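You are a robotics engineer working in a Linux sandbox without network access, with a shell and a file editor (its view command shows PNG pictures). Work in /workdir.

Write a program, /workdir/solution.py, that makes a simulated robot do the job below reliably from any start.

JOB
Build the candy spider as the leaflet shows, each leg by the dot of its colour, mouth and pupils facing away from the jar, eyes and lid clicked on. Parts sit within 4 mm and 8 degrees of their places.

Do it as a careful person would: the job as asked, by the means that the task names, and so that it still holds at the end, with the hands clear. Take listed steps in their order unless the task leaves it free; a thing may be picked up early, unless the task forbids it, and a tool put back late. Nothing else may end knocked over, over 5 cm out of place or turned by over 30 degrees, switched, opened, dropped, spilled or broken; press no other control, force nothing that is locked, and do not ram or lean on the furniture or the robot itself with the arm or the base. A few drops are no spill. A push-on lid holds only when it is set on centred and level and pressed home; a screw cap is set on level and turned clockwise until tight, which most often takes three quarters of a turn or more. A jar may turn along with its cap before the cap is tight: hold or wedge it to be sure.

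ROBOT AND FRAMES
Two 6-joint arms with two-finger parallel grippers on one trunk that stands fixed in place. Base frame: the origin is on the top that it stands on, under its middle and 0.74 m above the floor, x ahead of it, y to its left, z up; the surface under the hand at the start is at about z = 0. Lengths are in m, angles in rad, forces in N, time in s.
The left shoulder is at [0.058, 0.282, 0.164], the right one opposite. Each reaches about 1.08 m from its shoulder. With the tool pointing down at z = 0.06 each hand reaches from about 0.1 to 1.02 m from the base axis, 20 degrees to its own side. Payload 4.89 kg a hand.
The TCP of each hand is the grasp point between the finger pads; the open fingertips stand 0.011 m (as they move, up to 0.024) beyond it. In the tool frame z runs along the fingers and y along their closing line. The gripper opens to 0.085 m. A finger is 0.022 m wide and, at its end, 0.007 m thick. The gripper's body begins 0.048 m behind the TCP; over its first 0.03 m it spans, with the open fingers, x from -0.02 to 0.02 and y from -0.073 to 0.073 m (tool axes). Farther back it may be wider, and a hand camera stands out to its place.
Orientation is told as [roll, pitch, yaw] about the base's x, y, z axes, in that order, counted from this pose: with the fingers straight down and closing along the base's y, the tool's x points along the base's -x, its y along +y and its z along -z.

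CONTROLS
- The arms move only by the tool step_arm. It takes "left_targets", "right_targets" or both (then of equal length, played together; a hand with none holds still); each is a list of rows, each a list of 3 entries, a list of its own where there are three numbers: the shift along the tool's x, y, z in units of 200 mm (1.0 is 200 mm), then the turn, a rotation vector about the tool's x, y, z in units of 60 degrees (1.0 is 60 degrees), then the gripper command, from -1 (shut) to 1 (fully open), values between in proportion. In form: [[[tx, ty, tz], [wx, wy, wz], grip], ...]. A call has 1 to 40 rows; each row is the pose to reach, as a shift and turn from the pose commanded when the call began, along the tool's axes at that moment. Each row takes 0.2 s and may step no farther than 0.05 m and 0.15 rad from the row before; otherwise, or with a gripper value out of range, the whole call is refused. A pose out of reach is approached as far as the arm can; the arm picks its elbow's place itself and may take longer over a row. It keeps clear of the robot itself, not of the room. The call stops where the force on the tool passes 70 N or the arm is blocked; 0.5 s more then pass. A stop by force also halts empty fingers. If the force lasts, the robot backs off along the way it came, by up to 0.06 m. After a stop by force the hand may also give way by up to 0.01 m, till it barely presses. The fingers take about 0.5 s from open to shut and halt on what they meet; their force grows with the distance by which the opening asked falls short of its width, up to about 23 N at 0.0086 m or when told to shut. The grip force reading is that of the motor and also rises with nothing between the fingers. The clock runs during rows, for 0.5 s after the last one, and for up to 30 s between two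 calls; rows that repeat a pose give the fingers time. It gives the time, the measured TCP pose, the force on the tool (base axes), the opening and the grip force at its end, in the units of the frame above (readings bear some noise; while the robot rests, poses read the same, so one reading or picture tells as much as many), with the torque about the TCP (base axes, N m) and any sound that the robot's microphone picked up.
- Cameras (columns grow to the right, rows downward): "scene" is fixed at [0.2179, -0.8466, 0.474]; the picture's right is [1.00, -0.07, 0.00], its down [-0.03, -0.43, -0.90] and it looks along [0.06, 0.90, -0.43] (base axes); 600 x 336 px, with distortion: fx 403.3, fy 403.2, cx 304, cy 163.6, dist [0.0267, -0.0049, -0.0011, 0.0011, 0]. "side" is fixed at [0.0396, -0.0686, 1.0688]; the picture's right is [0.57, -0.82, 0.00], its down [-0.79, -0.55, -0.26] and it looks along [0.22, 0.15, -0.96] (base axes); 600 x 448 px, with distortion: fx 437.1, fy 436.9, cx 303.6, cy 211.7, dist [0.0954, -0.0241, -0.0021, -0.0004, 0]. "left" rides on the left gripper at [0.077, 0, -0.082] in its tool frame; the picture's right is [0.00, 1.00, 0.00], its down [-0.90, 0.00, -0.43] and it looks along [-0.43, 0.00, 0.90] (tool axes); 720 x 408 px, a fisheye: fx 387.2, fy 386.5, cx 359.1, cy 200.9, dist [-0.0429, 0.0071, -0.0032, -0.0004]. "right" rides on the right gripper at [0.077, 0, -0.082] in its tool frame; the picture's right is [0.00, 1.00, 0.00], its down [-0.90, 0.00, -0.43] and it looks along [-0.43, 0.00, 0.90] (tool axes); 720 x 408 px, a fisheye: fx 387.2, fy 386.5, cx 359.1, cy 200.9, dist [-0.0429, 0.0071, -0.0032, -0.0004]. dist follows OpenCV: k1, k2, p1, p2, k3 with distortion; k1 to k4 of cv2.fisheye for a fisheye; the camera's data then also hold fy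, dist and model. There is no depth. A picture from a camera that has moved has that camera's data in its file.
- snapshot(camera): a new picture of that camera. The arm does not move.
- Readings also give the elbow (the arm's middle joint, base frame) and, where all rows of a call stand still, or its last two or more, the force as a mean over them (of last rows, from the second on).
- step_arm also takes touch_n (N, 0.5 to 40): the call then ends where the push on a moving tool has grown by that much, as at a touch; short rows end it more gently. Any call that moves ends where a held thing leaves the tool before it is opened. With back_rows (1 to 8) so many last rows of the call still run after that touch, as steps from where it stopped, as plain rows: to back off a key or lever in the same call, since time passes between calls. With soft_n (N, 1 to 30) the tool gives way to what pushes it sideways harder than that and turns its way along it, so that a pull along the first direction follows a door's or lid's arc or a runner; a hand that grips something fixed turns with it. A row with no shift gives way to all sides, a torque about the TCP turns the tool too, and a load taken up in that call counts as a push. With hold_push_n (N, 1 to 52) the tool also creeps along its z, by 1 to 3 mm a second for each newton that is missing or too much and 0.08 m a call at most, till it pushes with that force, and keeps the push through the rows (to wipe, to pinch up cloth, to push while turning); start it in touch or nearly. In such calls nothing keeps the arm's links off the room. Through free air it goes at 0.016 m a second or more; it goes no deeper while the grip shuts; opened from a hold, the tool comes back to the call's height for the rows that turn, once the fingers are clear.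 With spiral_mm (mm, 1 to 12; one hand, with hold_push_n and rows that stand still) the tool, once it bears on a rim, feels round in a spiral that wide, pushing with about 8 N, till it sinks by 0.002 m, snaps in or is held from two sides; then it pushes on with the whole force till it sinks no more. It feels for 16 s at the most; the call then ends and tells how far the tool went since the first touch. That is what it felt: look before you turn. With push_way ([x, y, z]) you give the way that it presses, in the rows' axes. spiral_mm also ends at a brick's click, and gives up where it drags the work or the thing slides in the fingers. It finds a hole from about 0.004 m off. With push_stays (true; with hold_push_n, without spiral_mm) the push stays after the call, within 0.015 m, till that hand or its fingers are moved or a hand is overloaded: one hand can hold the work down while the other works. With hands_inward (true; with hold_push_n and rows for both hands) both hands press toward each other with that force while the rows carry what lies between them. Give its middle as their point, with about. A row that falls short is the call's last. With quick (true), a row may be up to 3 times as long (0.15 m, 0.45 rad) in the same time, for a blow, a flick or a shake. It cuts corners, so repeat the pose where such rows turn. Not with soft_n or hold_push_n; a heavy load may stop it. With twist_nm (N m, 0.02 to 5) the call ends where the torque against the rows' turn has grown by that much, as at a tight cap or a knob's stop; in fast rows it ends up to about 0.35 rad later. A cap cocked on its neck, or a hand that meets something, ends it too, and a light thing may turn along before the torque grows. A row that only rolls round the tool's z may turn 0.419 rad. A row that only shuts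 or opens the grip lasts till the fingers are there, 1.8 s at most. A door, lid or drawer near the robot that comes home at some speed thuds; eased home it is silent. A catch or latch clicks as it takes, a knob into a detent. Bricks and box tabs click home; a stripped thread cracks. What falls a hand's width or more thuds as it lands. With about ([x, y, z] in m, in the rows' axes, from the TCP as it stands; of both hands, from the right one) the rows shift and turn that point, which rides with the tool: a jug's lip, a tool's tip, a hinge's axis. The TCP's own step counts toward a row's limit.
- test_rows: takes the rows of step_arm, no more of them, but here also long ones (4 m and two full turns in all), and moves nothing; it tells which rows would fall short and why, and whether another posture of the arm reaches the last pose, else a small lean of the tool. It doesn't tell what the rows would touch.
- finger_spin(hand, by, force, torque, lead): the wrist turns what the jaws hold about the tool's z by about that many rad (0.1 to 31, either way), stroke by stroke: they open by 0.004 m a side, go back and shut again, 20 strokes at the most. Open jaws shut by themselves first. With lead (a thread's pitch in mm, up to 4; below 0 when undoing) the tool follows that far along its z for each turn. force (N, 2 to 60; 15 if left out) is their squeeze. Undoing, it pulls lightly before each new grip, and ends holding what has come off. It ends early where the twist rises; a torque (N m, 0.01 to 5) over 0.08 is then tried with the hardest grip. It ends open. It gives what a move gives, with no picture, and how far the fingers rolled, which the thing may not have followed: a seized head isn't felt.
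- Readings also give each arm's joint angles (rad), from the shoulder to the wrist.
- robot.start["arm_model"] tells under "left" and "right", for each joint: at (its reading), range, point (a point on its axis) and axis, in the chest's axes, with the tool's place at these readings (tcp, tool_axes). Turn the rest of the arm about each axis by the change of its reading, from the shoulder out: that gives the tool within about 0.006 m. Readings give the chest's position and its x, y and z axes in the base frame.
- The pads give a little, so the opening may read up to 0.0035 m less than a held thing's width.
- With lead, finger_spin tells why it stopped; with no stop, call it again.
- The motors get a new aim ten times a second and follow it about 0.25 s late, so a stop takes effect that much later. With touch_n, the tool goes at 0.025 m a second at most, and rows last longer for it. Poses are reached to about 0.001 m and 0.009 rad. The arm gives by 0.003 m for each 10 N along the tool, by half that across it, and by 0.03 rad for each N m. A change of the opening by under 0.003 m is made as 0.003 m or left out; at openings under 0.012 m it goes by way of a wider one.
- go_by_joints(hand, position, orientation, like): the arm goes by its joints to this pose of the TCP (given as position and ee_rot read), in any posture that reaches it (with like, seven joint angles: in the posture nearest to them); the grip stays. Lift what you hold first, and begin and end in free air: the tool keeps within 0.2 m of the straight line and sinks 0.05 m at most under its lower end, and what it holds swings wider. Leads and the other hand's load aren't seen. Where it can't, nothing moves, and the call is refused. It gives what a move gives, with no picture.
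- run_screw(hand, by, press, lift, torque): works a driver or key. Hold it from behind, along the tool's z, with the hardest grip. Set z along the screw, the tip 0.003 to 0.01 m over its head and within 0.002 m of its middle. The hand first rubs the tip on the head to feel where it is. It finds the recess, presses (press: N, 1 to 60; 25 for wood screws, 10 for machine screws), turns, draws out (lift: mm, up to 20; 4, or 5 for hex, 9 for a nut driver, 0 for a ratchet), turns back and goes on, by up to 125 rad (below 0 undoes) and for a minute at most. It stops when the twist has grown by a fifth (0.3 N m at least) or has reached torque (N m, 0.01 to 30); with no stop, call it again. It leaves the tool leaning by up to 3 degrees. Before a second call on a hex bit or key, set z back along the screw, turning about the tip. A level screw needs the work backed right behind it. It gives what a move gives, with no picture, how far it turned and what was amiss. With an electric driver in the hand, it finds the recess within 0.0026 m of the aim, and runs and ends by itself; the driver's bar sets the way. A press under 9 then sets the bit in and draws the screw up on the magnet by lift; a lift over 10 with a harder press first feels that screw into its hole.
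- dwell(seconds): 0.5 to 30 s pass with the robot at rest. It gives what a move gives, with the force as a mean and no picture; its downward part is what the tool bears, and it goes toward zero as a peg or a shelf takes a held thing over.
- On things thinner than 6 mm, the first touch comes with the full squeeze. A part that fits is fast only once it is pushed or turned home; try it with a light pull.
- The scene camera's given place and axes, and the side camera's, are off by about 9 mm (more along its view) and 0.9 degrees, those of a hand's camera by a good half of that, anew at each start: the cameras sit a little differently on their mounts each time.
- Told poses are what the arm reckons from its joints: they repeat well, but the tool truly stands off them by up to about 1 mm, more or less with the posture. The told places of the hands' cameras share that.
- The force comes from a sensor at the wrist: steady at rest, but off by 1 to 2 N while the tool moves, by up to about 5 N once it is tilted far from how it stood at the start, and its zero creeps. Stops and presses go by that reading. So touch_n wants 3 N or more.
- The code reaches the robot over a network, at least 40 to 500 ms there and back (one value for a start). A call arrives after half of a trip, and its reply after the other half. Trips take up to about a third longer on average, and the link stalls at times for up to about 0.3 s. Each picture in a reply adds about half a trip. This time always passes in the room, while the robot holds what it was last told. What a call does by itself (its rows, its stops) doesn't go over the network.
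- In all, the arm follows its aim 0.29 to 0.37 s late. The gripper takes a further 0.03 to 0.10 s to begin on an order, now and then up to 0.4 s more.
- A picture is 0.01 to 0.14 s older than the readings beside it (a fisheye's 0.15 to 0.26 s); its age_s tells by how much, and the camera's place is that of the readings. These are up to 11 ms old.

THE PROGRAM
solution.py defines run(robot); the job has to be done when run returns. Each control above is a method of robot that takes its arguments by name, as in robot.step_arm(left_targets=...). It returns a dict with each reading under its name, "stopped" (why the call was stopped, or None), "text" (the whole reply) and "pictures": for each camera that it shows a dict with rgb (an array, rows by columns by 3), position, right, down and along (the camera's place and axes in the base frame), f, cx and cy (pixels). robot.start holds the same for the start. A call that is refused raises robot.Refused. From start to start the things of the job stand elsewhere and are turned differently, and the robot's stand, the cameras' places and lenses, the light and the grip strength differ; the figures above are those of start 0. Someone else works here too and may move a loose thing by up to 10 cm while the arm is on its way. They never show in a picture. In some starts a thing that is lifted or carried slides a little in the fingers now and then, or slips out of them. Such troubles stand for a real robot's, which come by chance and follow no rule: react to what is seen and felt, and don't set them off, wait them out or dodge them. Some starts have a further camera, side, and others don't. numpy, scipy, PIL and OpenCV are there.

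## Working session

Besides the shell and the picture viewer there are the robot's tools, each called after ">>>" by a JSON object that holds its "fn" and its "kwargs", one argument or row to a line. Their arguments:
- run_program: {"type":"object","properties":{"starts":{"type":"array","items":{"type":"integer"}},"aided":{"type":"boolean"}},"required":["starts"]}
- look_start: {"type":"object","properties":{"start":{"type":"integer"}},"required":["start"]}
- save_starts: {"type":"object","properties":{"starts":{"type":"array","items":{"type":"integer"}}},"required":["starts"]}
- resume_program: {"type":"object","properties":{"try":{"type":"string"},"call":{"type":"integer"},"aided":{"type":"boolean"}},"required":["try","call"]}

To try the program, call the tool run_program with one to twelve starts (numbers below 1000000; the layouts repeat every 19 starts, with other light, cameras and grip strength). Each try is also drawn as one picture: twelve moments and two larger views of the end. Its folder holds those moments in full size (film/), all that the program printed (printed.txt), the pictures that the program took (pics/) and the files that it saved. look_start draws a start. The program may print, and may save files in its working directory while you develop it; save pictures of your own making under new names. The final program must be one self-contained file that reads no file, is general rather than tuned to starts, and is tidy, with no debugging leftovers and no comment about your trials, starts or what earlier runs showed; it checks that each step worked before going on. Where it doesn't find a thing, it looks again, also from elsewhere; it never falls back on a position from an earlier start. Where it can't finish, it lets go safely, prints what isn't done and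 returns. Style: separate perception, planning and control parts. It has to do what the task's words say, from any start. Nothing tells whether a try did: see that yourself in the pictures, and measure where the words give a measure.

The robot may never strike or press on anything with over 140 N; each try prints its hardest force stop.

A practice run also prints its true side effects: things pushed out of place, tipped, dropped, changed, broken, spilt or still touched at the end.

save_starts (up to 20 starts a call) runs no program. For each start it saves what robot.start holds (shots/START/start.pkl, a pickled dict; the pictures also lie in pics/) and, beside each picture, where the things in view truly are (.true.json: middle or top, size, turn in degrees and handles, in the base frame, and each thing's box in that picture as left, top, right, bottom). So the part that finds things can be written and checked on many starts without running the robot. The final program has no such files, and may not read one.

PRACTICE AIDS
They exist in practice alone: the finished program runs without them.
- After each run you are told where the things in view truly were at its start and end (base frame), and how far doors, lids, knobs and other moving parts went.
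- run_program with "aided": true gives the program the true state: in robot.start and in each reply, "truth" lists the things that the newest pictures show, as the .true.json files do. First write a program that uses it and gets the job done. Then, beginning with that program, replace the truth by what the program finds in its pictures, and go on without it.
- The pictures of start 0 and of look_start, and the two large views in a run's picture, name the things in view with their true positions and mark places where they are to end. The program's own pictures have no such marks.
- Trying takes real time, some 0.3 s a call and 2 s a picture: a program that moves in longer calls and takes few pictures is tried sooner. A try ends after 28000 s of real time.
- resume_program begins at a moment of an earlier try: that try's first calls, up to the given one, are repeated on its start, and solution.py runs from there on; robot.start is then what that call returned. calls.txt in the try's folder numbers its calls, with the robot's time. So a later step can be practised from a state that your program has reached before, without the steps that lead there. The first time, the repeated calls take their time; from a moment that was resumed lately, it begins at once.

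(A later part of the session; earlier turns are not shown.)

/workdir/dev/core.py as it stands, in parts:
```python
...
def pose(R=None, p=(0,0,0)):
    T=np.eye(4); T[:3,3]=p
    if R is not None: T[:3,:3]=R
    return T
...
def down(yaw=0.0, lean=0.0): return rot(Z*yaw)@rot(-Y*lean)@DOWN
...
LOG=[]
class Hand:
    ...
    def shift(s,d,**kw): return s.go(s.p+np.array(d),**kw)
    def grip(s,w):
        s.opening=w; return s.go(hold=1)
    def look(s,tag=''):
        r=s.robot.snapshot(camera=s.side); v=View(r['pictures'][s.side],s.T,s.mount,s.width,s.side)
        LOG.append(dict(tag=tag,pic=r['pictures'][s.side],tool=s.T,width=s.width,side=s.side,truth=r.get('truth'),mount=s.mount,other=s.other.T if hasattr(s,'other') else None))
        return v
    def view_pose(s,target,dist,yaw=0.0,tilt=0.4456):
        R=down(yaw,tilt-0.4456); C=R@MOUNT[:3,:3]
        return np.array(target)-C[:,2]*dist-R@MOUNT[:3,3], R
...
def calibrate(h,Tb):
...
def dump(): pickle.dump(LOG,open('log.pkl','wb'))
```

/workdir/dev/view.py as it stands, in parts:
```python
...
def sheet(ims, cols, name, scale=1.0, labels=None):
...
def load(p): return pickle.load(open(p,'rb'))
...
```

```bash
cd /workdir; ls; ls dev runs; cat dev/core.py
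```

```text
dev
layouts.txt
pics
runs
shots
solution.py
start0
v
dev:
base.py
cal1.py
cal2.py
cal3.py
cam.py
core.py
kin.py
view.py

runs:
002_start11
003_start0
004_start1
005_start1
006_start1
007_start1
008_start1
009_start1
import numpy as np, cv2, pickle, time
from scipy.spatial.transform import Rotation as Rot
from scipy.optimize import least_squares
np.set_printoptions(linewidth=200,suppress=True,precision=4)
X, Y, Z = np.eye(3)
DOWN = np.diag([-1.0, 1.0, -1.0])
def rot(v): return Rot.from_rotvec(v).as_matrix()
def rotvec(R): return Rot.from_matrix(R).as_rotvec()
def pose(R=None, p=(0,0,0)):
    T=np.eye(4); T[:3,3]=p
    if R is not None: T[:3,:3]=R
    return T
def inv(T): return pose(T[:3,:3].T, -T[:3,:3].T@T[:3,3])
def apply(T,P): return np.asarray(P)@T[:3,:3].T+T[:3,3]
def down(yaw=0.0, lean=0.0): return rot(Z*yaw)@rot(-Y*lean)@DOWN
MOUNT = pose(rot([-0.3485,-0.3488,1.5432]), [0.0769,0,-0.0814])
def twist(x): return pose(rot(x[3:6]), x[:3])
class View:
    def __init__(s, pic, tool, mount, width, side):
        s.rgb=pic['rgb']; s.f=np.array([pic['f'],pic['fy']]); s.c=np.array([pic['cx'],pic['cy']]); s.k=np.array(pic['dist'])
        s.tool=tool; s.width=width; s.side=side; s.place(mount)
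    def place(s, mount):
        T=s.tool@mount; s.R,s.p=T[:3,:3],T[:3,3]; return s
    def project(s, P):
        q = (np.asarray(P) - s.p) @ s.R
        r = np.hypot(q[...,0], q[...,1]) + 1e-12; t = np.arctan2(r, q[...,2]); t2=t*t
        d = t*(1+t2*(s.k[0]+t2*(s.k[1]+t2*(s.k[2]+t2*s.k[3]))))
        return q[...,:2]*(d/r)[...,None]*s.f + s.c
    def rays(s, uv):
        m = (np.asarray(uv,float)-s.c)/s.f; d = np.hypot(m[...,0],m[...,1])+1e-12; t=d.copy()
        for _ in range(8):
            t2=t*t; t = d/(1+t2*(s.k[0]+t2*(s.k[1]+t2*(s.k[2]+t2*s.k[3]))))
        q = np.concatenate([m*(np.sin(t)/d)[...,None], np.cos(t)[...,None]], -1)
        return q @ s.R.T
    def on_plane(s, uv, z):
        r = s.rays(uv); return s.p + r*((z-s.p[2])/r[...,2])[...,None]
    def ortho(s, centre, ax, ay, nx, ny, res):
        i,j = np.meshgrid((np.arange(nx)-(nx-1)/2)*res, (np.arange(ny)-(ny-1)/2)*res)
        uv = s.project(np.array(centre)+i[...,None]*np.array(ax)+j[...,None]*np.array(ay)).astype(np.float32)
        return cv2.remap(s.rgb, uv[...,0], uv[...,1], cv2.INTER_CUBIC)
LOG=[]
class Hand:
    def __init__(s, robot, side):
        s.robot,s.side=robot,side; s.mount=MOUNT.copy(); s.take(robot.start); s.opening=min(s.width,0.085)
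    def take(s,r):
        s.r=r; k=s.side+'_'
        s.T=pose(Rot.from_euler('xyz',r[k+'ee_rot']).as_matrix()@DOWN, r[k+'position'])
        s.width=r[k+'grip_width']; s.F=np.array(r[k+'ft_force']); s.M=np.array(r[k+'torque']); s.q=np.array(r[k+'joint angles'])
    @property
    def p(s): return s.T[:3,3].copy()
    @property
    def R(s): return s.T[:3,:3].copy()
    def rows(s,T,v=0.045,w=0.14):
        D=inv(s.T)@T; d,rv=D[:3,3],rotvec(D[:3,:3]); g=s.opening/0.0425-1
        n=int(max(1,np.ceil(np.linalg.norm(d)/v),np.ceil(np.linalg.norm(rv)/w)))
        return [[list(d*(i/n)/0.2), list(rv*(i/n)/(np.pi/3)), g] for i in range(1,n+1)]
    def send(s,rows,**kw):
        r=s.robot.step_arm(**{s.side+'_targets':rows},**kw); s.take(r)
        extra=[l for l in r['text'].split('\n') if not l.startswith(('left_','right_','left joints','right joints','chest','time','stopped'))]
        print('%s t=%.1f'%(s.side,r['time']),s.p,r[s.side+'_ee_rot'],'F',s.F,'M',s.M,'w',s.width,r[s.side+'_gripper_force'],r['stopped'] or '',extra or '',kw or '')
        return r
    def go(s,p=None,R=None,hold=0,v=0.045,**kw):
        T=pose(s.R if R is None else R, s.p if p is None else p)
        rows=s.rows(T,v); r=s.send(rows+[rows[-1]]*hold,**kw)
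        e=np.linalg.norm(s.p-T[:3,3])
        if e>0.004 and not kw: print('   SHORT',T[:3,3])
        return r
    def exact(s,p,R=None):
        R=s.R if R is None else R
        s.go(p,R)
        for _ in range(3):
            if np.linalg.norm(s.p-p)<0.00025 and np.linalg.norm(rotvec(s.R.T@R))<0.004: break
            s.go(p,R)
    def shift(s,d,**kw): return s.go(s.p+np.array(d),**kw)
    def grip(s,w):
        s.opening=w; return s.go(hold=1)
    def look(s,tag=''):
        r=s.robot.snapshot(camera=s.side); v=View(r['pictures'][s.side],s.T,s.mount,s.width,s.side)
        LOG.append(dict(tag=tag,pic=r['pictures'][s.side],tool=s.T,width=s.width,side=s.side,truth=r.get('truth'),mount=s.mount,other=s.other.T if hasattr(s,'other') else None))
        return v
    def view_pose(s,target,dist,yaw=0.0,tilt=0.4456):
        R=down(yaw,tilt-0.4456); C=R@MOUNT[:3,:3]
        return np.array(target)-C[:,2]*dist-R@MOUNT[:3,3], R
    def view(s,target,dist,yaw=0.0,tilt=0.4456,tag=''):
        s.go(*s.view_pose(target,dist,yaw,tilt),hold=1); return s.look(tag)
ANG=np.radians([39,73,107,141,-141,-107,-73,-39]); U=np.stack([np.cos(ANG),np.sin(ANG),0*ANG],1)
DOTS=U*0.0255; DOTCOL='poop'*2
def dots(v,Tb):
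    im=v.rgb.astype(np.float32); sc={'o':im[...,0]-im[...,2],'p':im[...,2]-im[...,1]}
    found=[]
    for name,score in sc.items():
        n,lab,st,ce=cv2.connectedComponentsWithStats((score>(60 if name=='o' else 16)).astype(np.uint8))
        for i in range(1,n):
            if not 12<st[i,4]<500: continue
            if np.linalg.norm(v.on_plane(ce[i],0.028)-Tb[:3,3])>0.042: continue
            x0,y0,w,h=st[i,:4]; sl=np.s_[y0-3:y0+h+3,x0-3:x0+w+3]; c=score[sl]
            if c.size==0: continue
            bg=np.median(np.r_[c[0],c[-1],c[:,0],c[:,-1]]); wgt=np.clip((c-bg)/(np.percentile(c,90)-bg)*1.6-0.3,0,1); yy,xx=np.mgrid[sl]
            found.append(np.array([(wgt*xx).sum(),(wgt*yy).sum()])/wgt.sum())
    if len(found)!=8: print('dots',len(found)); return None
    uv=np.array(found); P=v.on_plane(uv,0.028); P=P-P.mean(0)+Tb[:3,3]
    return uv[[np.argmin(np.linalg.norm(P-q,axis=1)) for q in apply(Tb,DOTS)]]
def calibrate(h,Tb):
    c=Tb[:3,3]; obs=[]; sg=1 if h.side=='left' else -1
    for off,d,yaw,tilt in (((0,0.11,0),0.24,0,0.3),((0,-0.11,0),0.24,0,0.3),((0.04,0,0),0.17,0,0.3),((-0.04,0,0),0.3,0,0.75),((0.04,0,0),0.2,1.57,0.7),((-0.04,0,0),0.2,1.57,0.2),((0,0,0),0.22,0,0.45),((0.04,0,0),0.2,-1.57,0.7),((-0.04,0,0),0.2,-1.57,0.2)):
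        v=h.view(c+off,d,yaw,tilt,'cal'); uv=dots(v,Tb)
        if uv is not None: obs.append((v,uv))
    def res(x):
        P=apply(pose(rot(Z*x[9]),x[6:9]),DOTS); m=MOUNT@twist(x[:6])
        return np.concatenate([(v.place(m).project(P)-uv).ravel() for v,uv in obs])
    f=least_squares(res,np.r_[np.zeros(6),c,0],x_scale=0.001); x=f.x
    h.mount=MOUNT@twist(x[:6]); cov=np.linalg.inv(f.jac.T@f.jac)*0.25**2*8
    print('CAL',h.side,x[:3]*1000,np.degrees(x[3:6]),x[6:9]*1000,np.degrees(x[9]),'rms',res(x).std(),np.round(np.sqrt(np.diag(cov))*np.r_[[1e3]*3,[57]*3,[1e3]*3,57],2))
    h.go(c+[0,0,0.22],down())
    return pose(rot(Z*x[9]),x[6:9])
def truth(robot,name): return [t for t in robot.start['truth'] if t['name']==name]
def dump(): pickle.dump(LOG,open('log.pkl','wb'))
```

```bash
cd /workdir; cat dev/kin.py; cat dev/view.py; sed -n 1,60p layouts.txt
```

```text
import numpy as np
from core import *
def unit(v): return v/np.linalg.norm(v,axis=-1,keepdims=True)
def ik(side,T):
    s=1 if side=='left' else -1
    base=np.array([0.06,0.42*s,0.164]); z=T[:3,2]
    W=T[:3,3]-0.242*z; d=W-base; rho=np.hypot(d[0],d[1])
    if rho<0.135: return None
    pan=np.arctan2(d[1],d[0])+s*np.arcsin(0.134/rho)
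    u=np.array([np.cos(pan),np.sin(pan),0]); n=np.cross(Z,u)
    a5=unit(np.cross(z,n)); w1=W-0.1*a5
    f,h=(w1-base)@u,(w1-base)[2]; r=np.hypot(f,h)
    if r>0.816: return None
    al=np.arccos((0.425**2+r*r-0.392**2)/(2*0.425*r)); el=np.arctan2(h,f)+al
    elbow=base+0.425*(np.cos(el)*u+np.sin(el)*Z)
    q3=np.pi-np.arccos((0.425**2+0.392**2-r*r)/(2*0.425*0.392))
    q7=s*np.arctan2(T[:3,1]@a5*-1,-T[:3,0]@a5)
    return dict(base=base,u=u,n=n*-s,a5=a5,W=W,w1=w1,elbow=elbow,q=[-s*pan,np.pi/2-el,q3,q7],z=z,T=T)
def caps(k):
    b,n,e=k['base'],k['n'],k['elbow']; w1=k['w1']-n*0.127
    up=unit(e-b); fo=unit(w1-n*0.007-e)
    return {'base':(b-Z*0.164,b+Z*0.02,0.06),'lump':(b+n*0.038,b+n*0.158,0.06),'upper':(b+n*0.138,b+n*0.138+up*0.4,0.05),
      'elb':(e+n*0.027,e+n*0.147,0.055),'fore':(e+n*0.007,w1,0.038),'w1':(w1-n*0.02,w1+n*0.12,0.04),'w2':(k['w1']-k['a5']*0.01,k['W']+k['a5']*0.01,0.04),'w3':(k['W']-k['z']*0.02,k['W']+k['z']*0.1,0.04)}
def tip(w): return np.interp(w,[0,0.022,0.04,0.06,0.085],[0.024,0.024,0.0225,0.019,0.011])
def boxes(w):
    t=tip(w); h=w/2; B=[]
    for s in (1,-1):
        for x,y0,y1,z0,z1 in ((0.011,h,h+0.0075,t-0.04,t),(0.008,h,h+0.0135,t-0.04,t-0.006),(0.016,h-0.002,h+0.034,t-0.065,t-0.04),(0.018,0.0,max(h+0.034,0.066),t-0.105,t-0.062)):
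            B.append([[-x,min(s*y0,s*y1),z0],[x,max(s*y0,s*y1),z1]])
    B+=[[[-0.02,-0.043,-0.1],[0.02,0.043,-0.048]],[[-0.038,-0.038,-0.16],[0.038,0.038,-0.1]],[[0.063,-0.015,-0.115],[0.1,0.015,-0.082]],[[-0.055,-0.02,-0.12],[-0.03,0.02,-0.083]]]
    return np.array(B)
def chain(a,b,r):
    n=int(np.linalg.norm(b-a)/0.015)+2
    return np.c_[np.linspace(a,b,n),np.full(n,r)]
def boxdist(T,B,S):
    P=apply(inv(T),S[:,:3])[:,None]; q=np.maximum(B[None,:,0]-P,P-B[None,:,1])
    return np.linalg.norm(np.maximum(q,0),axis=2)+np.minimum(q.max(2),0)-S[:,3:]
def sphdist(A,S): return np.linalg.norm(A[:,None,:3]-S[None,:,:3],axis=2)-A[:,3:]-S[None,:,3]
import numpy as np, cv2, pickle
def sheet(ims, cols, name, scale=1.0, labels=None):
    out=[]
    for i,im in enumerate(ims):
        im=np.ascontiguousarray(im[:,:,::-1]) if im.ndim==3 else cv2.cvtColor(im,cv2.COLOR_GRAY2BGR)
        if scale!=1: im=cv2.resize(im,None,fx=scale,fy=scale,interpolation=cv2.INTER_AREA if scale<1 else cv2.INTER_CUBIC)
        cv2.putText(im,str(labels[i]) if labels else str(i),(4,16),0,0.55,(0,255,0),1,cv2.LINE_AA)
        out.append(im)
    h=max(i.shape[0] for i in out); w=max(i.shape[1] for i in out)
    out=[np.pad(i,((0,h-i.shape[0]),(0,w-i.shape[1]),(0,0))) for i in out]
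    while len(out)%cols: out.append(np.zeros_like(out[0]))
    cv2.imwrite('/workdir/v/'+name+'.png',np.vstack([np.hstack(out[r:r+cols]) for r in range(0,len(out),cols)]))
def load(p): return pickle.load(open(p,'rb'))
def grid(im,res,step=0.005,cx=0,cy=0):
    im=im.copy(); h,w=im.shape[:2]; ov=im.copy()
    for k in range(-60,61):
        x=int(round((w-1)/2+(k*step-cx)/res)); y=int(round((h-1)/2-(k*step-cy)/res)); col=(0,255,255) if k%2==0 else (0,120,255)
        cv2.line(ov,(x,0),(x,h),col,1); cv2.line(ov,(0,y),(w,y),col,1)
    im=cv2.addWeighted(im,0.8,ov,0.2,0)
    for k in range(-60,61,2):
        x=int(round((w-1)/2+(k*step-cx)/res)); y=int(round((h-1)/2-(k*step-cy)/res))
        cv2.putText(im,str(int(round(k*step*1000))),(x-8,h-4),0,0.4,(255,0,0),1); cv2.putText(im,str(int(round(k*step*1000))),(2,y+4),0,0.4,(255,0,0),1)
    return im
def gam(im,g=0.7): return (255*(im/255.)**g).astype(np.uint8)
== 0 ['scene', 'right', 'left', 'side'] [0.4866, 0.2792, 0.3381] [0.5934, -0.1492, 0.306] [0.0, 0.0, 0.0] [0.0, 0.0, 0.0] [0.0002, 0.0, 0.164] [ 0.2179 -0.8466  0.474 ]
    candy spider leaflet [0.594, -0.01, 0.133] [0.42, 0.193, 0.265] -90.0 0 [0.0, 0.265] 
    cobweb lid [0.269, -0.36, 0.014] [0.046, 0.046, 0.015] -90.0 0 [0.006, 0.021] 
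    globe jar [0.473, -0.291, 0.044] [0.058, 0.058, 0.076] 74.0 0 [0.006, 0.082] 
    googly eye [0.307, 0.376, 0.017] [0.022, 0.022, 0.022] 139.0 0 [0.006, 0.028] 
    googly eye [0.42, 0.363, 0.017] [0.022, 0.022, 0.022] 137.0 0 [0.006, 0.028] 
    long spider leg [0.214, 0.22, 0.051] [0.104, 0.014, 0.092] 90.0 0 [0.004, 0.097] 
    long spider leg [0.274, 0.22, 0.051] [0.104, 0.014, 0.092] 90.0 0 [0.004, 0.097] 
    long spider leg [0.334, 0.22, 0.051] [0.104, 0.014, 0.092] 90.0 0 [0.004, 0.097] 
    long spider leg [0.394, 0.22, 0.051] [0.104, 0.014, 0.092] 90.0 0 [0.004, 0.097] 
    short spider leg [0.214, -0.23, 0.044] [0.084, 0.014, 0.079] -90.0 0 [0.004, 0.084] 
    short spider leg [0.274, -0.23, 0.044] [0.084, 0.014, 0.079] -90.0 0 [0.004, 0.084] 
    short spider leg [0.334, -0.23, 0.044] [0.084, 0.014, 0.079] -90.0 0 [0.004, 0.084] 
    short spider leg [0.394, -0.23, 0.044] [0.084, 0.014, 0.079] -90.0 0 [0.004, 0.084] 
    spider board [0.324, -0.01, 0.014] [0.86, 0.32, 0.028] -90.0 0 [0.0, 0.028] 
    spider body [0.318, -0.01, 0.017] [0.102, 0.207, 0.022] -90.0 0 [0.006, 0.028] 
    spider head [0.078, 0.231, 0.034] [0.048, 0.048, 0.068] 85.0 0 [0.0, 0.068] 
== 1 ['scene', 'right', 'left', 'side'] [0.5598, 0.2805, 0.3416] [0.6527, -0.1987, 0.2639] [0.0, 0.0, 0.0] [0.002, 0.002, 0.002] [0.0, 0.0001, 0.1642] [0.0996 0.8681 0.3538]
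    candy spider leaflet [0.644, -0.01, 0.133] [0.42, 0.193, 0.265] -90.0 0 [0.0, 0.265] 
    cobweb lid [0.338, -0.415, 0.014] [0.046, 0.046, 0.015] 50.0 0 [0.006, 0.021] 
    globe jar [0.514, -0.291, 0.044] [0.058, 0.058, 0.076] 14.0 0 [0.006, 0.082] 
    googly eye [0.39, 0.412, 0.017] [0.022, 0.022, 0.022] 73.0 0 [0.006, 0.028] 
    googly eye [0.531, 0.327, 0.017] [0.022, 0.022, 0.022] 179.0 0 [0.006, 0.028] 
    long spider leg [0.264, 0.22, 0.051] [0.104, 0.014, 0.092] 90.0 0 [0.004, 0.097] 
    long spider leg [0.324, 0.22, 0.051] [0.104, 0.014, 0.092] 90.0 0 [0.004, 0.097] 
    long spider leg [0.384, 0.22, 0.051] [0.104, 0.014, 0.092] 90.0 0 [0.004, 0.097] 
    long spider leg [0.444, 0.22, 0.051] [0.104, 0.014, 0.092] 90.0 0 [0.004, 0.097] 
    short spider leg [0.264, -0.23, 0.044] [0.084, 0.014, 0.079] -90.0 0 [0.004, 0.084] 
    short spider leg [0.324, -0.23, 0.044] [0.084, 0.014, 0.079] -90.0 0 [0.004, 0.084] 
    short spider leg [0.384, -0.23, 0.044] [0.084, 0.014, 0.079] -90.0 0 [0.004, 0.084] 
    short spider leg [0.444, -0.23, 0.044] [0.084, 0.014, 0.079] -90.0 0 [0.004, 0.084] 
    spider board [0.374, -0.01, 0.014] [0.86, 0.32, 0.028] -90.0 0 [0.0, 0.028] 
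    spider body [0.368, -0.01, 0.017] [0.102, 0.207, 0.022] -90.0 0 [0.006, 0.028] 
    spider head [0.222, 0.32, 0.04] [0.048, 0.048, 0.068] 91.0 0 [0.006, 0.074] 
== 2 ['scene', 'right', 'left', 'side'] [0.5462, 0.1278, 0.3601] [0.5958, -0.4331, 0.3603] [0.0, 0.0, 0.0] [0.0, 0.0, 0.0] [-0.0, 0.0002, 0.1639] [0.4673 0.7056 0.5516]
    candy spider leaflet [0.594, -0.11, 0.133] [0.42, 0.193, 0.265] -90.0 0 [0.0, 0.265] 
    cobweb lid [0.242, -0.446, 0.014] [0.046, 0.046, 0.015] -143.0 0 [0.006, 0.021] 
    globe jar [0.395, -0.496, 0.044] [0.058, 0.058, 0.076] 125.0 0 [0.006, 0.082] 
    googly eye [0.352, 0.208, 0.017] [0.022, 0.022, 0.022] -130.0 0 [0.006, 0.028] 
    googly eye [0.482, 0.159, 0.017] [0.022, 0.022, 0.022] 65.0 0 [0.006, 0.028] 
    long spider leg [0.214, 0.12, 0.051] [0.104, 0.014, 0.092] 90.0 0 [0.004, 0.097] 
    long spider leg [0.274, 0.12, 0.051] [0.104, 0.014, 0.092] 90.0 0 [0.004, 0.097] 
    long spider leg [0.334, 0.12, 0.051] [0.104, 0.014, 0.092] 90.0 0 [0.004, 0.097] 
    long spider leg [0.394, 0.12, 0.051] [0.104, 0.014, 0.092] 90.0 0 [0.004, 0.097] 
    short spider leg [0.214, -0.33, 0.044] [0.084, 0.014, 0.079] -90.0 0 [0.004, 0.084] 
    short spider leg [0.274, -0.33, 0.044] [0.084, 0.014, 0.079] -90.0 0 [0.004, 0.084] 
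    short spider leg [0.334, -0.33, 0.044] [0.084, 0.014, 0.079] -90.0 0 [0.004, 0.084] 
    short spider leg [0.394, -0.33, 0.044] [0.084, 0.014, 0.079] -90.0 0 [0.004, 0.084] 
    spider body [0.318, -0.11, 0.017] [0.102, 0.207, 0.022] -90.0 0 [0.006, 0.028] 
    spider head [0.277, 0.256, 0.04] [0.048, 0.048, 0.068] -80.0 0 [0.006, 0.074] 
== 3 ['scene', 'right', 'left', 'side'] [0.5221, 0.2045, 0.2534] [0.5041, -0.2461, 0.3387] [0.0, 0.0, 0.0] [0.0, 0.0, 0.0] [-0.0001, 0.0001, 0.164] [0.0478 0.7783 0.5569]
    candy spider leaflet [0.594, -0.06, 0.133] [0.42, 0.193, 0.265] -90.0 0 [0.0, 0.265] 
    cobweb lid [0.265, -0.436, 0.014] [0.046, 0.046, 0.015] 14.0 0 [0.006, 0.021] 
    globe jar [0.415, -0.442, 0.044] [0.058, 0.058, 0.076] -108.0 0 [0.006, 0.082] 
    googly eye [0.344, 0.342, 0.017] [0.022, 0.022, 0.022] 132.0 0 [0.006, 0.028] 
    googly eye [0.457, 0.323, 0.017] [0.022, 0.022, 0.022] -97.0 0 [0.006, 0.028] 
    long spider leg [0.214, 0.17, 0.051] [0.104, 0.014, 0.092] 90.0 0 [0.004, 0.097] 
    long spider leg [0.274, 0.17, 0.051] [0.104, 0.014, 0.092] 90.0 0 [0.004, 0.097] 
    long spider leg [0.334, 0.17, 0.051] [0.104, 0.014, 0.092] 90.0 0 [0.004, 0.097] 
    long spider leg [0.394, 0.17, 0.051] [0.104, 0.014, 0.092] 90.0 0 [0.004, 0.097] 
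```

View /workdir/start0/pics/000_scene.png

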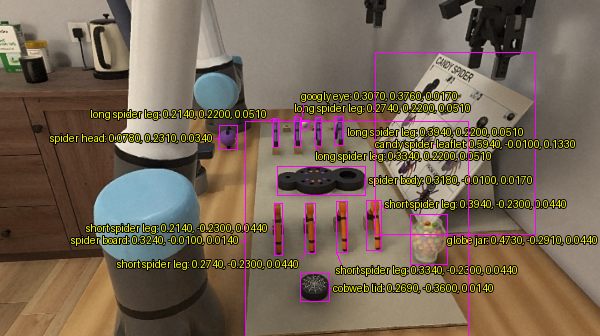

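View /workdir/start0/pics/000_side.png

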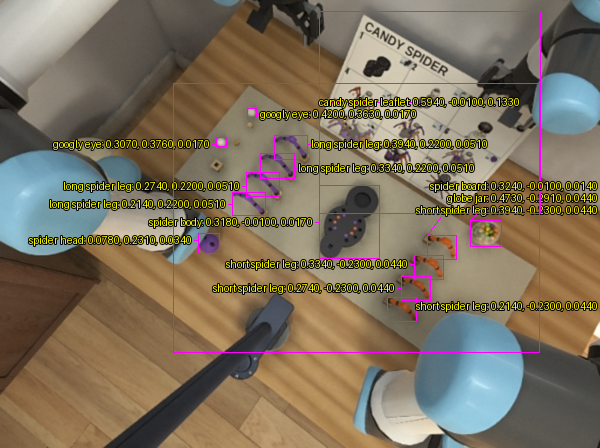

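```bash
cd /workdir; cat solution.py | sed -n '/^def run/,$p'; ls v | head -80; cat > /tmp/a.py <<'EOF'
import sys; sys.path.insert(0,'dev')
from view import *
for r in ('006','007','009'):
    L=load(f'runs/{r}_start1/log.pkl'); print(r,[(i,e['tag']) for i,e in enumerate(L)])
L=load('runs/006_start1/log.pkl')
idx=[i for i,e in enumerate(L) if e['tag']!='cal']
sheet([L[i]['pic']['rgb'] for i in idx[:12]],3,'a',0.75,[f"{i} {L[i]['tag']}" for i in idx[:12]])
EOF
python /tmp/a.py
```

```text
def run(robot):
    L,R=Hand(robot,'left'),Hand(robot,'right'); L.other=R; R.other=L
    try: go(robot,L,R)
    finally: dump()
def tru(h,name):
    h.look(); print('TRUTH',[(t['centre'],t['yaw'],t['tilt']) for t in LOG[-1]['truth'] if t['name'] in name])
def go(robot,L,R):
    L.mount=MOUNT@twist(np.r_[np.array([0.6218,5.7357,3.7112])/1000,np.radians([-0.4891,-0.4147,0.2585])])
    R.mount=MOUNT@twist(np.r_[np.array([-0.512,-1.9337,-2.3114])/1000,np.radians([-0.5207,0.1289,-0.5564])])
    L.go([0.40,0.35,0.35]); R.go([0.35,-0.35,0.35])
    B=np.array([0.354,-0.0094,0.028])
    def pick(h,c,R_,w,up=0.2):
        c=np.array(c); h.go([c[0],c[1],up],R_); h.grip(w); h.go(c+[0,0,0.02],R_); h.go(c,R_,v=0.01); h.grip(0); T=h.T; h.shift([0,0,0.03],v=0.01); h.go([c[0],c[1],up]); return T
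    print('== jar')
    T=pick(R,[0.514,-0.291,0.06],down(0),0.08)
    J=B+[0.0785,0,0]; R.go([J[0],J[1],0.2],down(0)); R.go([J[0],J[1],0.054+0.028+0.004],down(0)); R.look('jar_hover')
    R.shift([0,0,-0.03],v=0.004,touch_n=5); tru(R,['globe jar','spider body']); R.grip(0.08); R.go([J[0],J[1],0.2]); tru(R,['globe jar','spider body'])
    print('== lid')
    T=pick(R,[0.338,-0.415,0.0305],down(0),0.065)
    R.go([J[0],J[1],0.2],down(0)); R.go([J[0],J[1],0.125],down(0)); R.look('lid_hover')
    R.shift([0,0,-0.03],v=0.004,touch_n=4); tru(R,['globe jar','cobweb lid'])
    for f in (10,15,20):
        R.go(hold=4,hold_push_n=f); tru(R,['globe jar','cobweb lid'])
    R.grip(0.065); R.go([J[0],J[1],0.2]); tru(R,['globe jar','cobweb lid','spider body'])
    print('== leg')
    T=pick(R,[0.264,-0.222,0.0865],down(-1.571),0.032)
    a=np.radians(-73); u=np.array([np.cos(a),np.sin(a),0]); c=B+u*(0.038+0.0278); c[2]=T[2,3]+0.002
    R.go([c[0],c[1],0.2],down(a))
    n=np.cross(Z,u)
    for off in (0*u,0.0007*u,0.0015*u,-0.0007*u,-0.0015*u,0.0007*n,0.0015*n,-0.0015*n,0.003*n):
        print('-- off',off)
        R.go(c+off+[0,0,0.03],down(a)); R.go(c+off+[0,0,0.019],down(a)); print('   err',(R.p-c)@u,(R.p-c)@n); R.shift([0,0,-0.022],v=0.004,touch_n=4); print('   depth left',R.p[2]-c[2]); tru(R,['spider body'])
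        if R.p[2]-c[2]>0.005 and np.linalg.norm(off)>0.002:
            R.go(hold=2,hold_push_n=8,spiral_mm=4); print('   depth left',R.p[2]-c[2]); tru(R,['spider body','short spider leg'])
            break
        R.shift([0,0,0.01],v=0.01)
    R.grip(0.022); R.shift([0,0,0.08]); tru(R,['spider body','short spider leg'])
    R.go([0.35,-0.35,0.35],down())
a.png
b.png
corr_left.npy
corr_right.npy
ortho_left.png
ortho_right.png
scene0.png
scene1.png
side0.png
side1.png
006 [(0, 'cal'), (1, 'cal'), (2, 'cal'), (3, 'cal'), (4, 'cal'), (5, 'cal'), (6, 'cal'), (7, 'cal'), (8, 'cal'), (9, 'cal'), (10, 'cal'), (11, 'cal'), (12, 'cal'), (13, 'cal'), (14, 'cal'), (15, 'cal'), (16, 'cal'), (17, 'cal'), (18, 'head'), (19, 'head'), (20, 'head'), (21, 'head'), (22, 'head'), (23, 'head'), (24, 'head'), (25, 'head'), (26, 'head'), (27, 'head'), (28, 'eye'), (29, 'eye'), (30, 'eye'), (31, 'eye'), (32, 'eye'), (33, 'eye'), (34, 'eye'), (35, 'eye'), (36, 'eye'), (37, 'eye'), (38, 'jar'), (39, 'jar'), (40, 'jar'), (41, 'jar'), (42, 'jar'), (43, 'jar'), (44, 'jar'), (45, 'lid'), (46, 'lid'), (47, 'lid'), (48, 'lid'), (49, 'lid')]
007 [(0, 'lid_pre'), (1, 'lid_grip'), (2, 'lid_own'), (3, 'lid'), (4, 'lid'), (5, 'lid'), (6, 'lid_after'), (7, 'jar_pre'), (8, 'jar_grip'), (9, 'jar_own'), (10, 'jar'), (11, 'jar'), (12, 'jar'), (13, 'jar'), (14, 'jar_after'), (15, 'eye_pre'), (16, 'eye_grip'), (17, 'eye_own'), (18, 'eye'), (19, 'eye'), (20, 'eye'), (21, 'eye'), (22, 'eye'), (23, 'eye'), (24, 'eye_after'), (25, 'short_pre'), (26, 'short_grip'), (27, 'short_own'), (28, 'short'), (29, 'short'), (30, 'short'), (31, 'short'), (32, 'short'), (33, 'short_after'), (34, 'long_pre'), (35, 'long_grip'), (36, 'long_own'), (37, 'long'), (38, 'long'), (39, 'long'), (40, 'long'), (41, 'long'), (42, 'long_after'),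 (43, 'head_pre'), (44, 'head_grip'), (45, 'head_own'), (46, 'head'), (47, 'head'), (48, 'head'), (49, 'head'), (50, 'head'), (51, 'head'), (52, 'head_after')]
009 [(0, 'jar_hover'), (1, ''), (2, ''), (3, 'lid_hover'), (4, ''), (5, ''), (6, ''), (7, ''), (8, ''), (9, ''), (10, ''), (11, ''), (12, ''), (13, ''), (14, ''), (15, ''), (16, ''), (17, ''), (18, ''), (19, '')]
```

View /workdir/v/a.png

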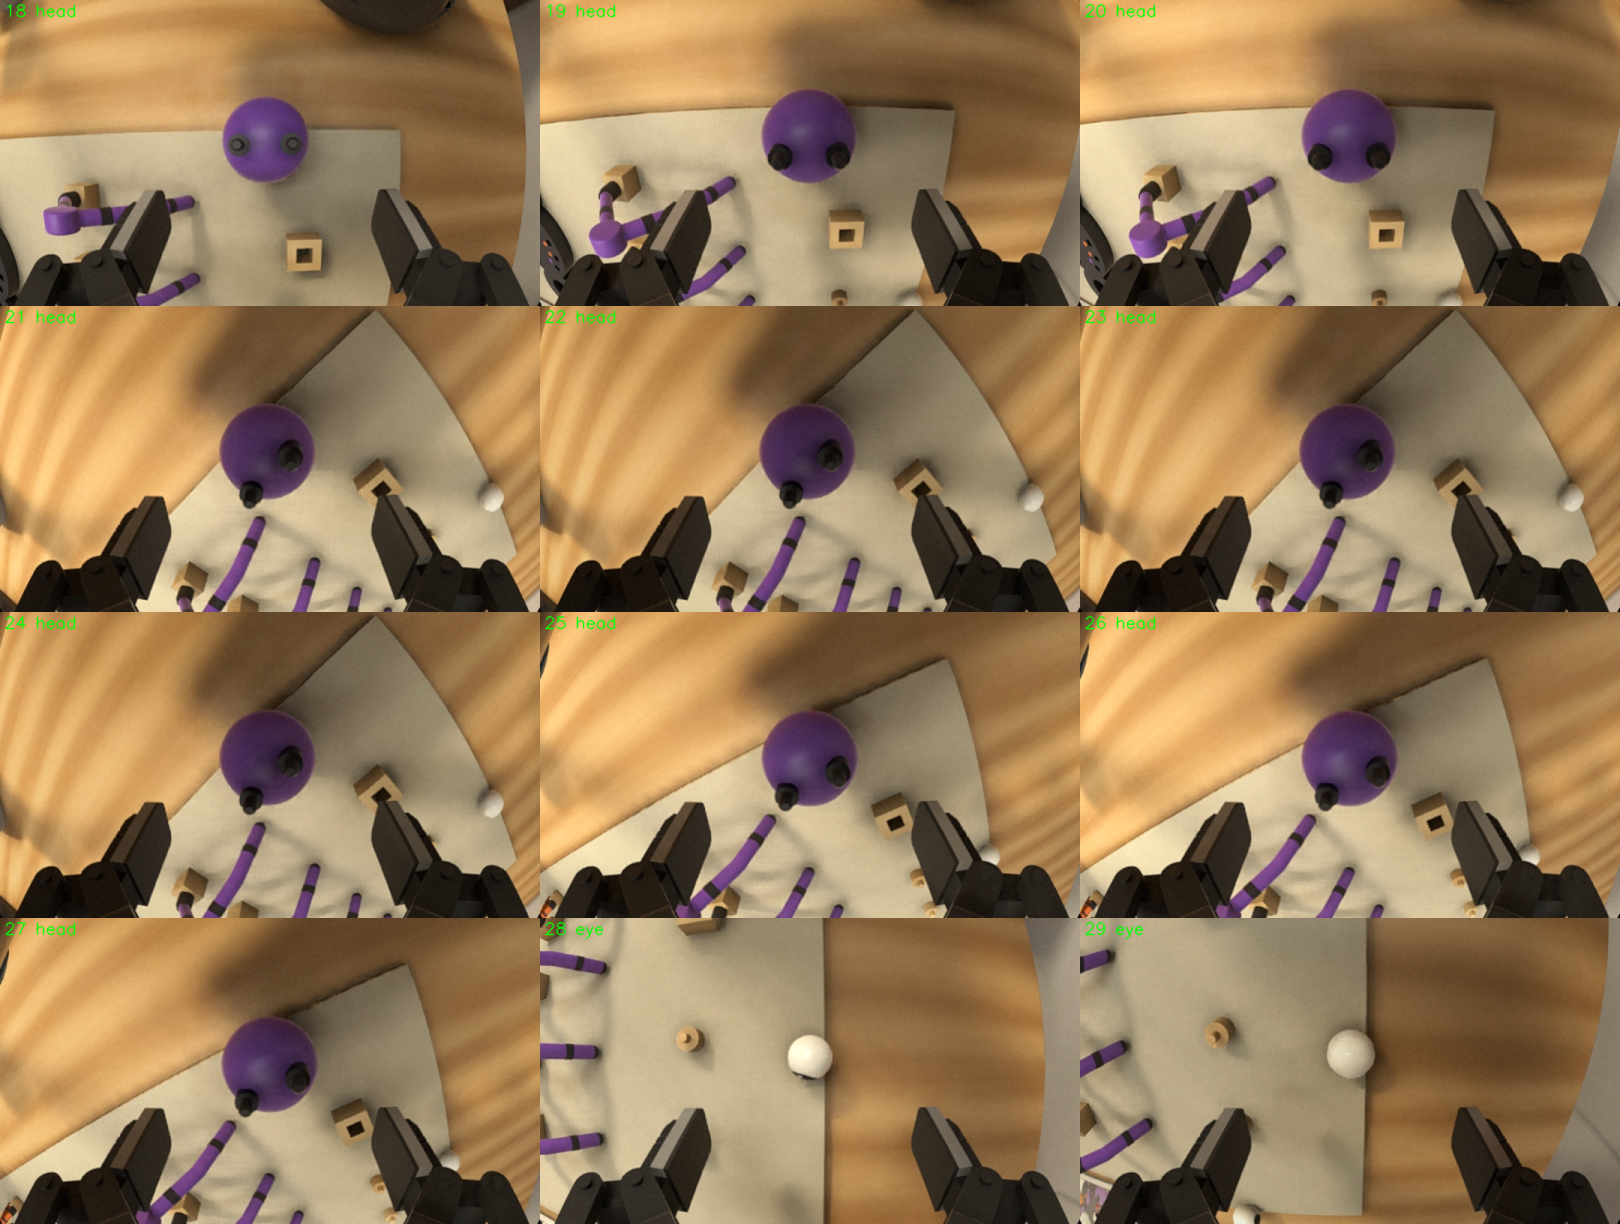

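```bash
cd /workdir; cp solution.py dev/exp_phys1.py; python - <<'EOF'
import json,pickle
s=pickle.load(open('shots/2/start.pkl','rb'))
print(json.dumps(json.load(open('shots/2/pics/'+sorted(__import__('os').listdir('shots/2/pics'))[-1])) )[:1500] if False else '')
import glob
for f in glob.glob('shots/2/pics/*true*')[:1]: print(open(f).read()[:1500])
EOF
cat dev/core.py > solution.py; cat >> solution.py <<'EOF'
def run(robot):
    L,R=Hand(robot,'left'),Hand(robot,'right'); L.other=R; R.other=L
    try: go(robot,L,R)
    finally: dump()
def tru(h,name,tag=''):
    h.look(tag); t=[t for t in LOG[-1]['truth'] if t['name'] in name]; print('TRUTH',[(t['name'],t['centre'],t['yaw'],t['tilt']) for t in t]); return t
def go(robot,L,R):
    L.go([0.40,0.40,0.35]); R.go([0.35,-0.50,0.35])
    Tb=pose(None,[0.304,-0.11,0.028])
    Tb=calibrate(R,Tb); R.go([0.35,-0.50,0.35],down())
    Tb=calibrate(L,Tb)
    H=np.array([0.277,0.256,0.042])
    L.go([0.35,0.2,0.3])
    for yaw,tilt,d in ((0,0.0,0.16),(0,0.5,0.16),(-1.4,0.0,0.16),(-1.4,0.5,0.16),(-1.4,1.0,0.2),(-2.6,0.6,0.18),(-2.6,1.0,0.2)):
        p,Rm=L.view_pose(H,d,yaw,tilt)
        if p[2]<0.11: print('low',p); p[2]=0.11
        L.go(p,Rm,hold=1); L.look('headview')
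    a=np.radians(-80)
    L.go([H[0],H[1],0.2],down(a)); L.grip(0.07); L.go(H+[0,0,0.04],down(a)); L.go(H+[0,0,0.008],down(a),v=0.01); tru(L,['spider head'],'head_pre'); L.grip(0); tru(L,['spider head'],'head_grip')
    L.shift([0,0,0.03],v=0.01); L.shift([0,0,0.12]); L.go([0.40,0.0,0.22],down(0)); tru(L,['spider head'],'head_own')
    c=L.p-[0,0,0.008]
    R.go([0.40,-0.35,0.3],down(1.571))
    p,Rm=R.view_pose(c,0.2,-1.571,1.5)
    print(p)
EOF
grep -n "view_pose\|inspect" runs/007_start1/*.py | head; ls runs/007_start1
```

```text
{"time_s": 0.0, "things": [{"name": "spider body", "centre": [0.318, -0.11, 0.017], "size": [0.102, 0.207, 0.022], "yaw": -90.0, "tilt": 0, "foot_top_z": [0.006, 0.028], "box": [278, 233, 336, 270]}, {"name": "long spider leg", "centre": [0.214, 0.12, 0.051], "size": [0.104, 0.014, 0.092], "yaw": 90.0, "tilt": 0, "foot_top_z": [0.004, 0.097], "box": [192, 196, 208, 224]}, {"name": "short spider leg", "centre": [0.214, -0.33, 0.044], "size": [0.084, 0.014, 0.079], "yaw": -90.0, "tilt": 0, "foot_top_z": [0.004, 0.084], "box": [302, 285, 326, 334]}, {"name": "short spider leg", "centre": [0.274, -0.33, 0.044], "size": [0.084, 0.014, 0.079], "yaw": -90.0, "tilt": 0, "foot_top_z": [0.004, 0.084], "box": [324, 275, 353, 323]}, {"name": "long spider leg", "centre": [0.274, 0.12, 0.051], "size": [0.104, 0.014, 0.092], "yaw": 90.0, "tilt": 0, "foot_top_z": [0.004, 0.097]}, {"name": "long spider leg", "centre": [0.334, 0.12, 0.051], "size": [0.104, 0.014, 0.092], "yaw": 90.0, "tilt": 0, "foot_top_z": [0.004, 0.097]}, {"name": "short spider leg", "centre": [0.334, -0.33, 0.044], "size": [0.084, 0.014, 0.079], "yaw": -90.0, "tilt": 0, "foot_top_z": [0.004, 0.084], "box": [349, 265, 378, 312]}, {"name": "short spider leg", "centre": [0.394, -0.33, 0.044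], "size": [0.084, 0.014, 0.079], "yaw": -90.0, "tilt": 0, "foot_top_z": [0.004, 0.084], "box": [373, 256, 402, 302]}, {"name": "long spider leg", "centre": [0.394, 0.12, 0.051], "size": [0.104, 0.014, 0.092], "yaw": 90.0, "tilt": 0, "foot_
81:    def view_pose(s,target,dist,yaw=0.0,tilt=0.4456):
85:        s.go(*s.view_pose(target,dist,yaw,tilt),hold=1); return s.look(tag)
129:    def inspect(tag,c,open_w,yaw,shut,yaws,leans=(),dist=0.2):
142:    inspect('lid',np.array([0.338,-0.415,0.0295]),0.065,0,0,(0.8,),((0,0.9),))
143:    inspect('jar',np.array([0.514,-0.291,0.055]),0.08,0,0,(0.8,-0.8),((0,0.6),),0.22)
144:    inspect('eye',np.array([0.531,0.327,0.034]),0.045,0,0,(0.4,-0.4,1.57),((0,0.6),(0,1.1)),0.17)
145:    inspect('short',np.array([0.384,-0.221,0.083]),0.032,-1.571,0,(0.8,1.57,-0.8),((0,0.9),),0.22)
146:    inspect('long',np.array([0.384,0.205,0.096]),0.032,1.571,0,(0.8,1.57,-0.8),((0,0.9),),0.22)
147:    inspect('head',np.array([0.222,0.32,0.048]),0.07,0.0,0,(0.8,1.57,-0.8,-1.57),((1.57,0.6),),0.2)
calls.txt
film
film.png
log.pkl
pics
printed.txt
solution.py
```

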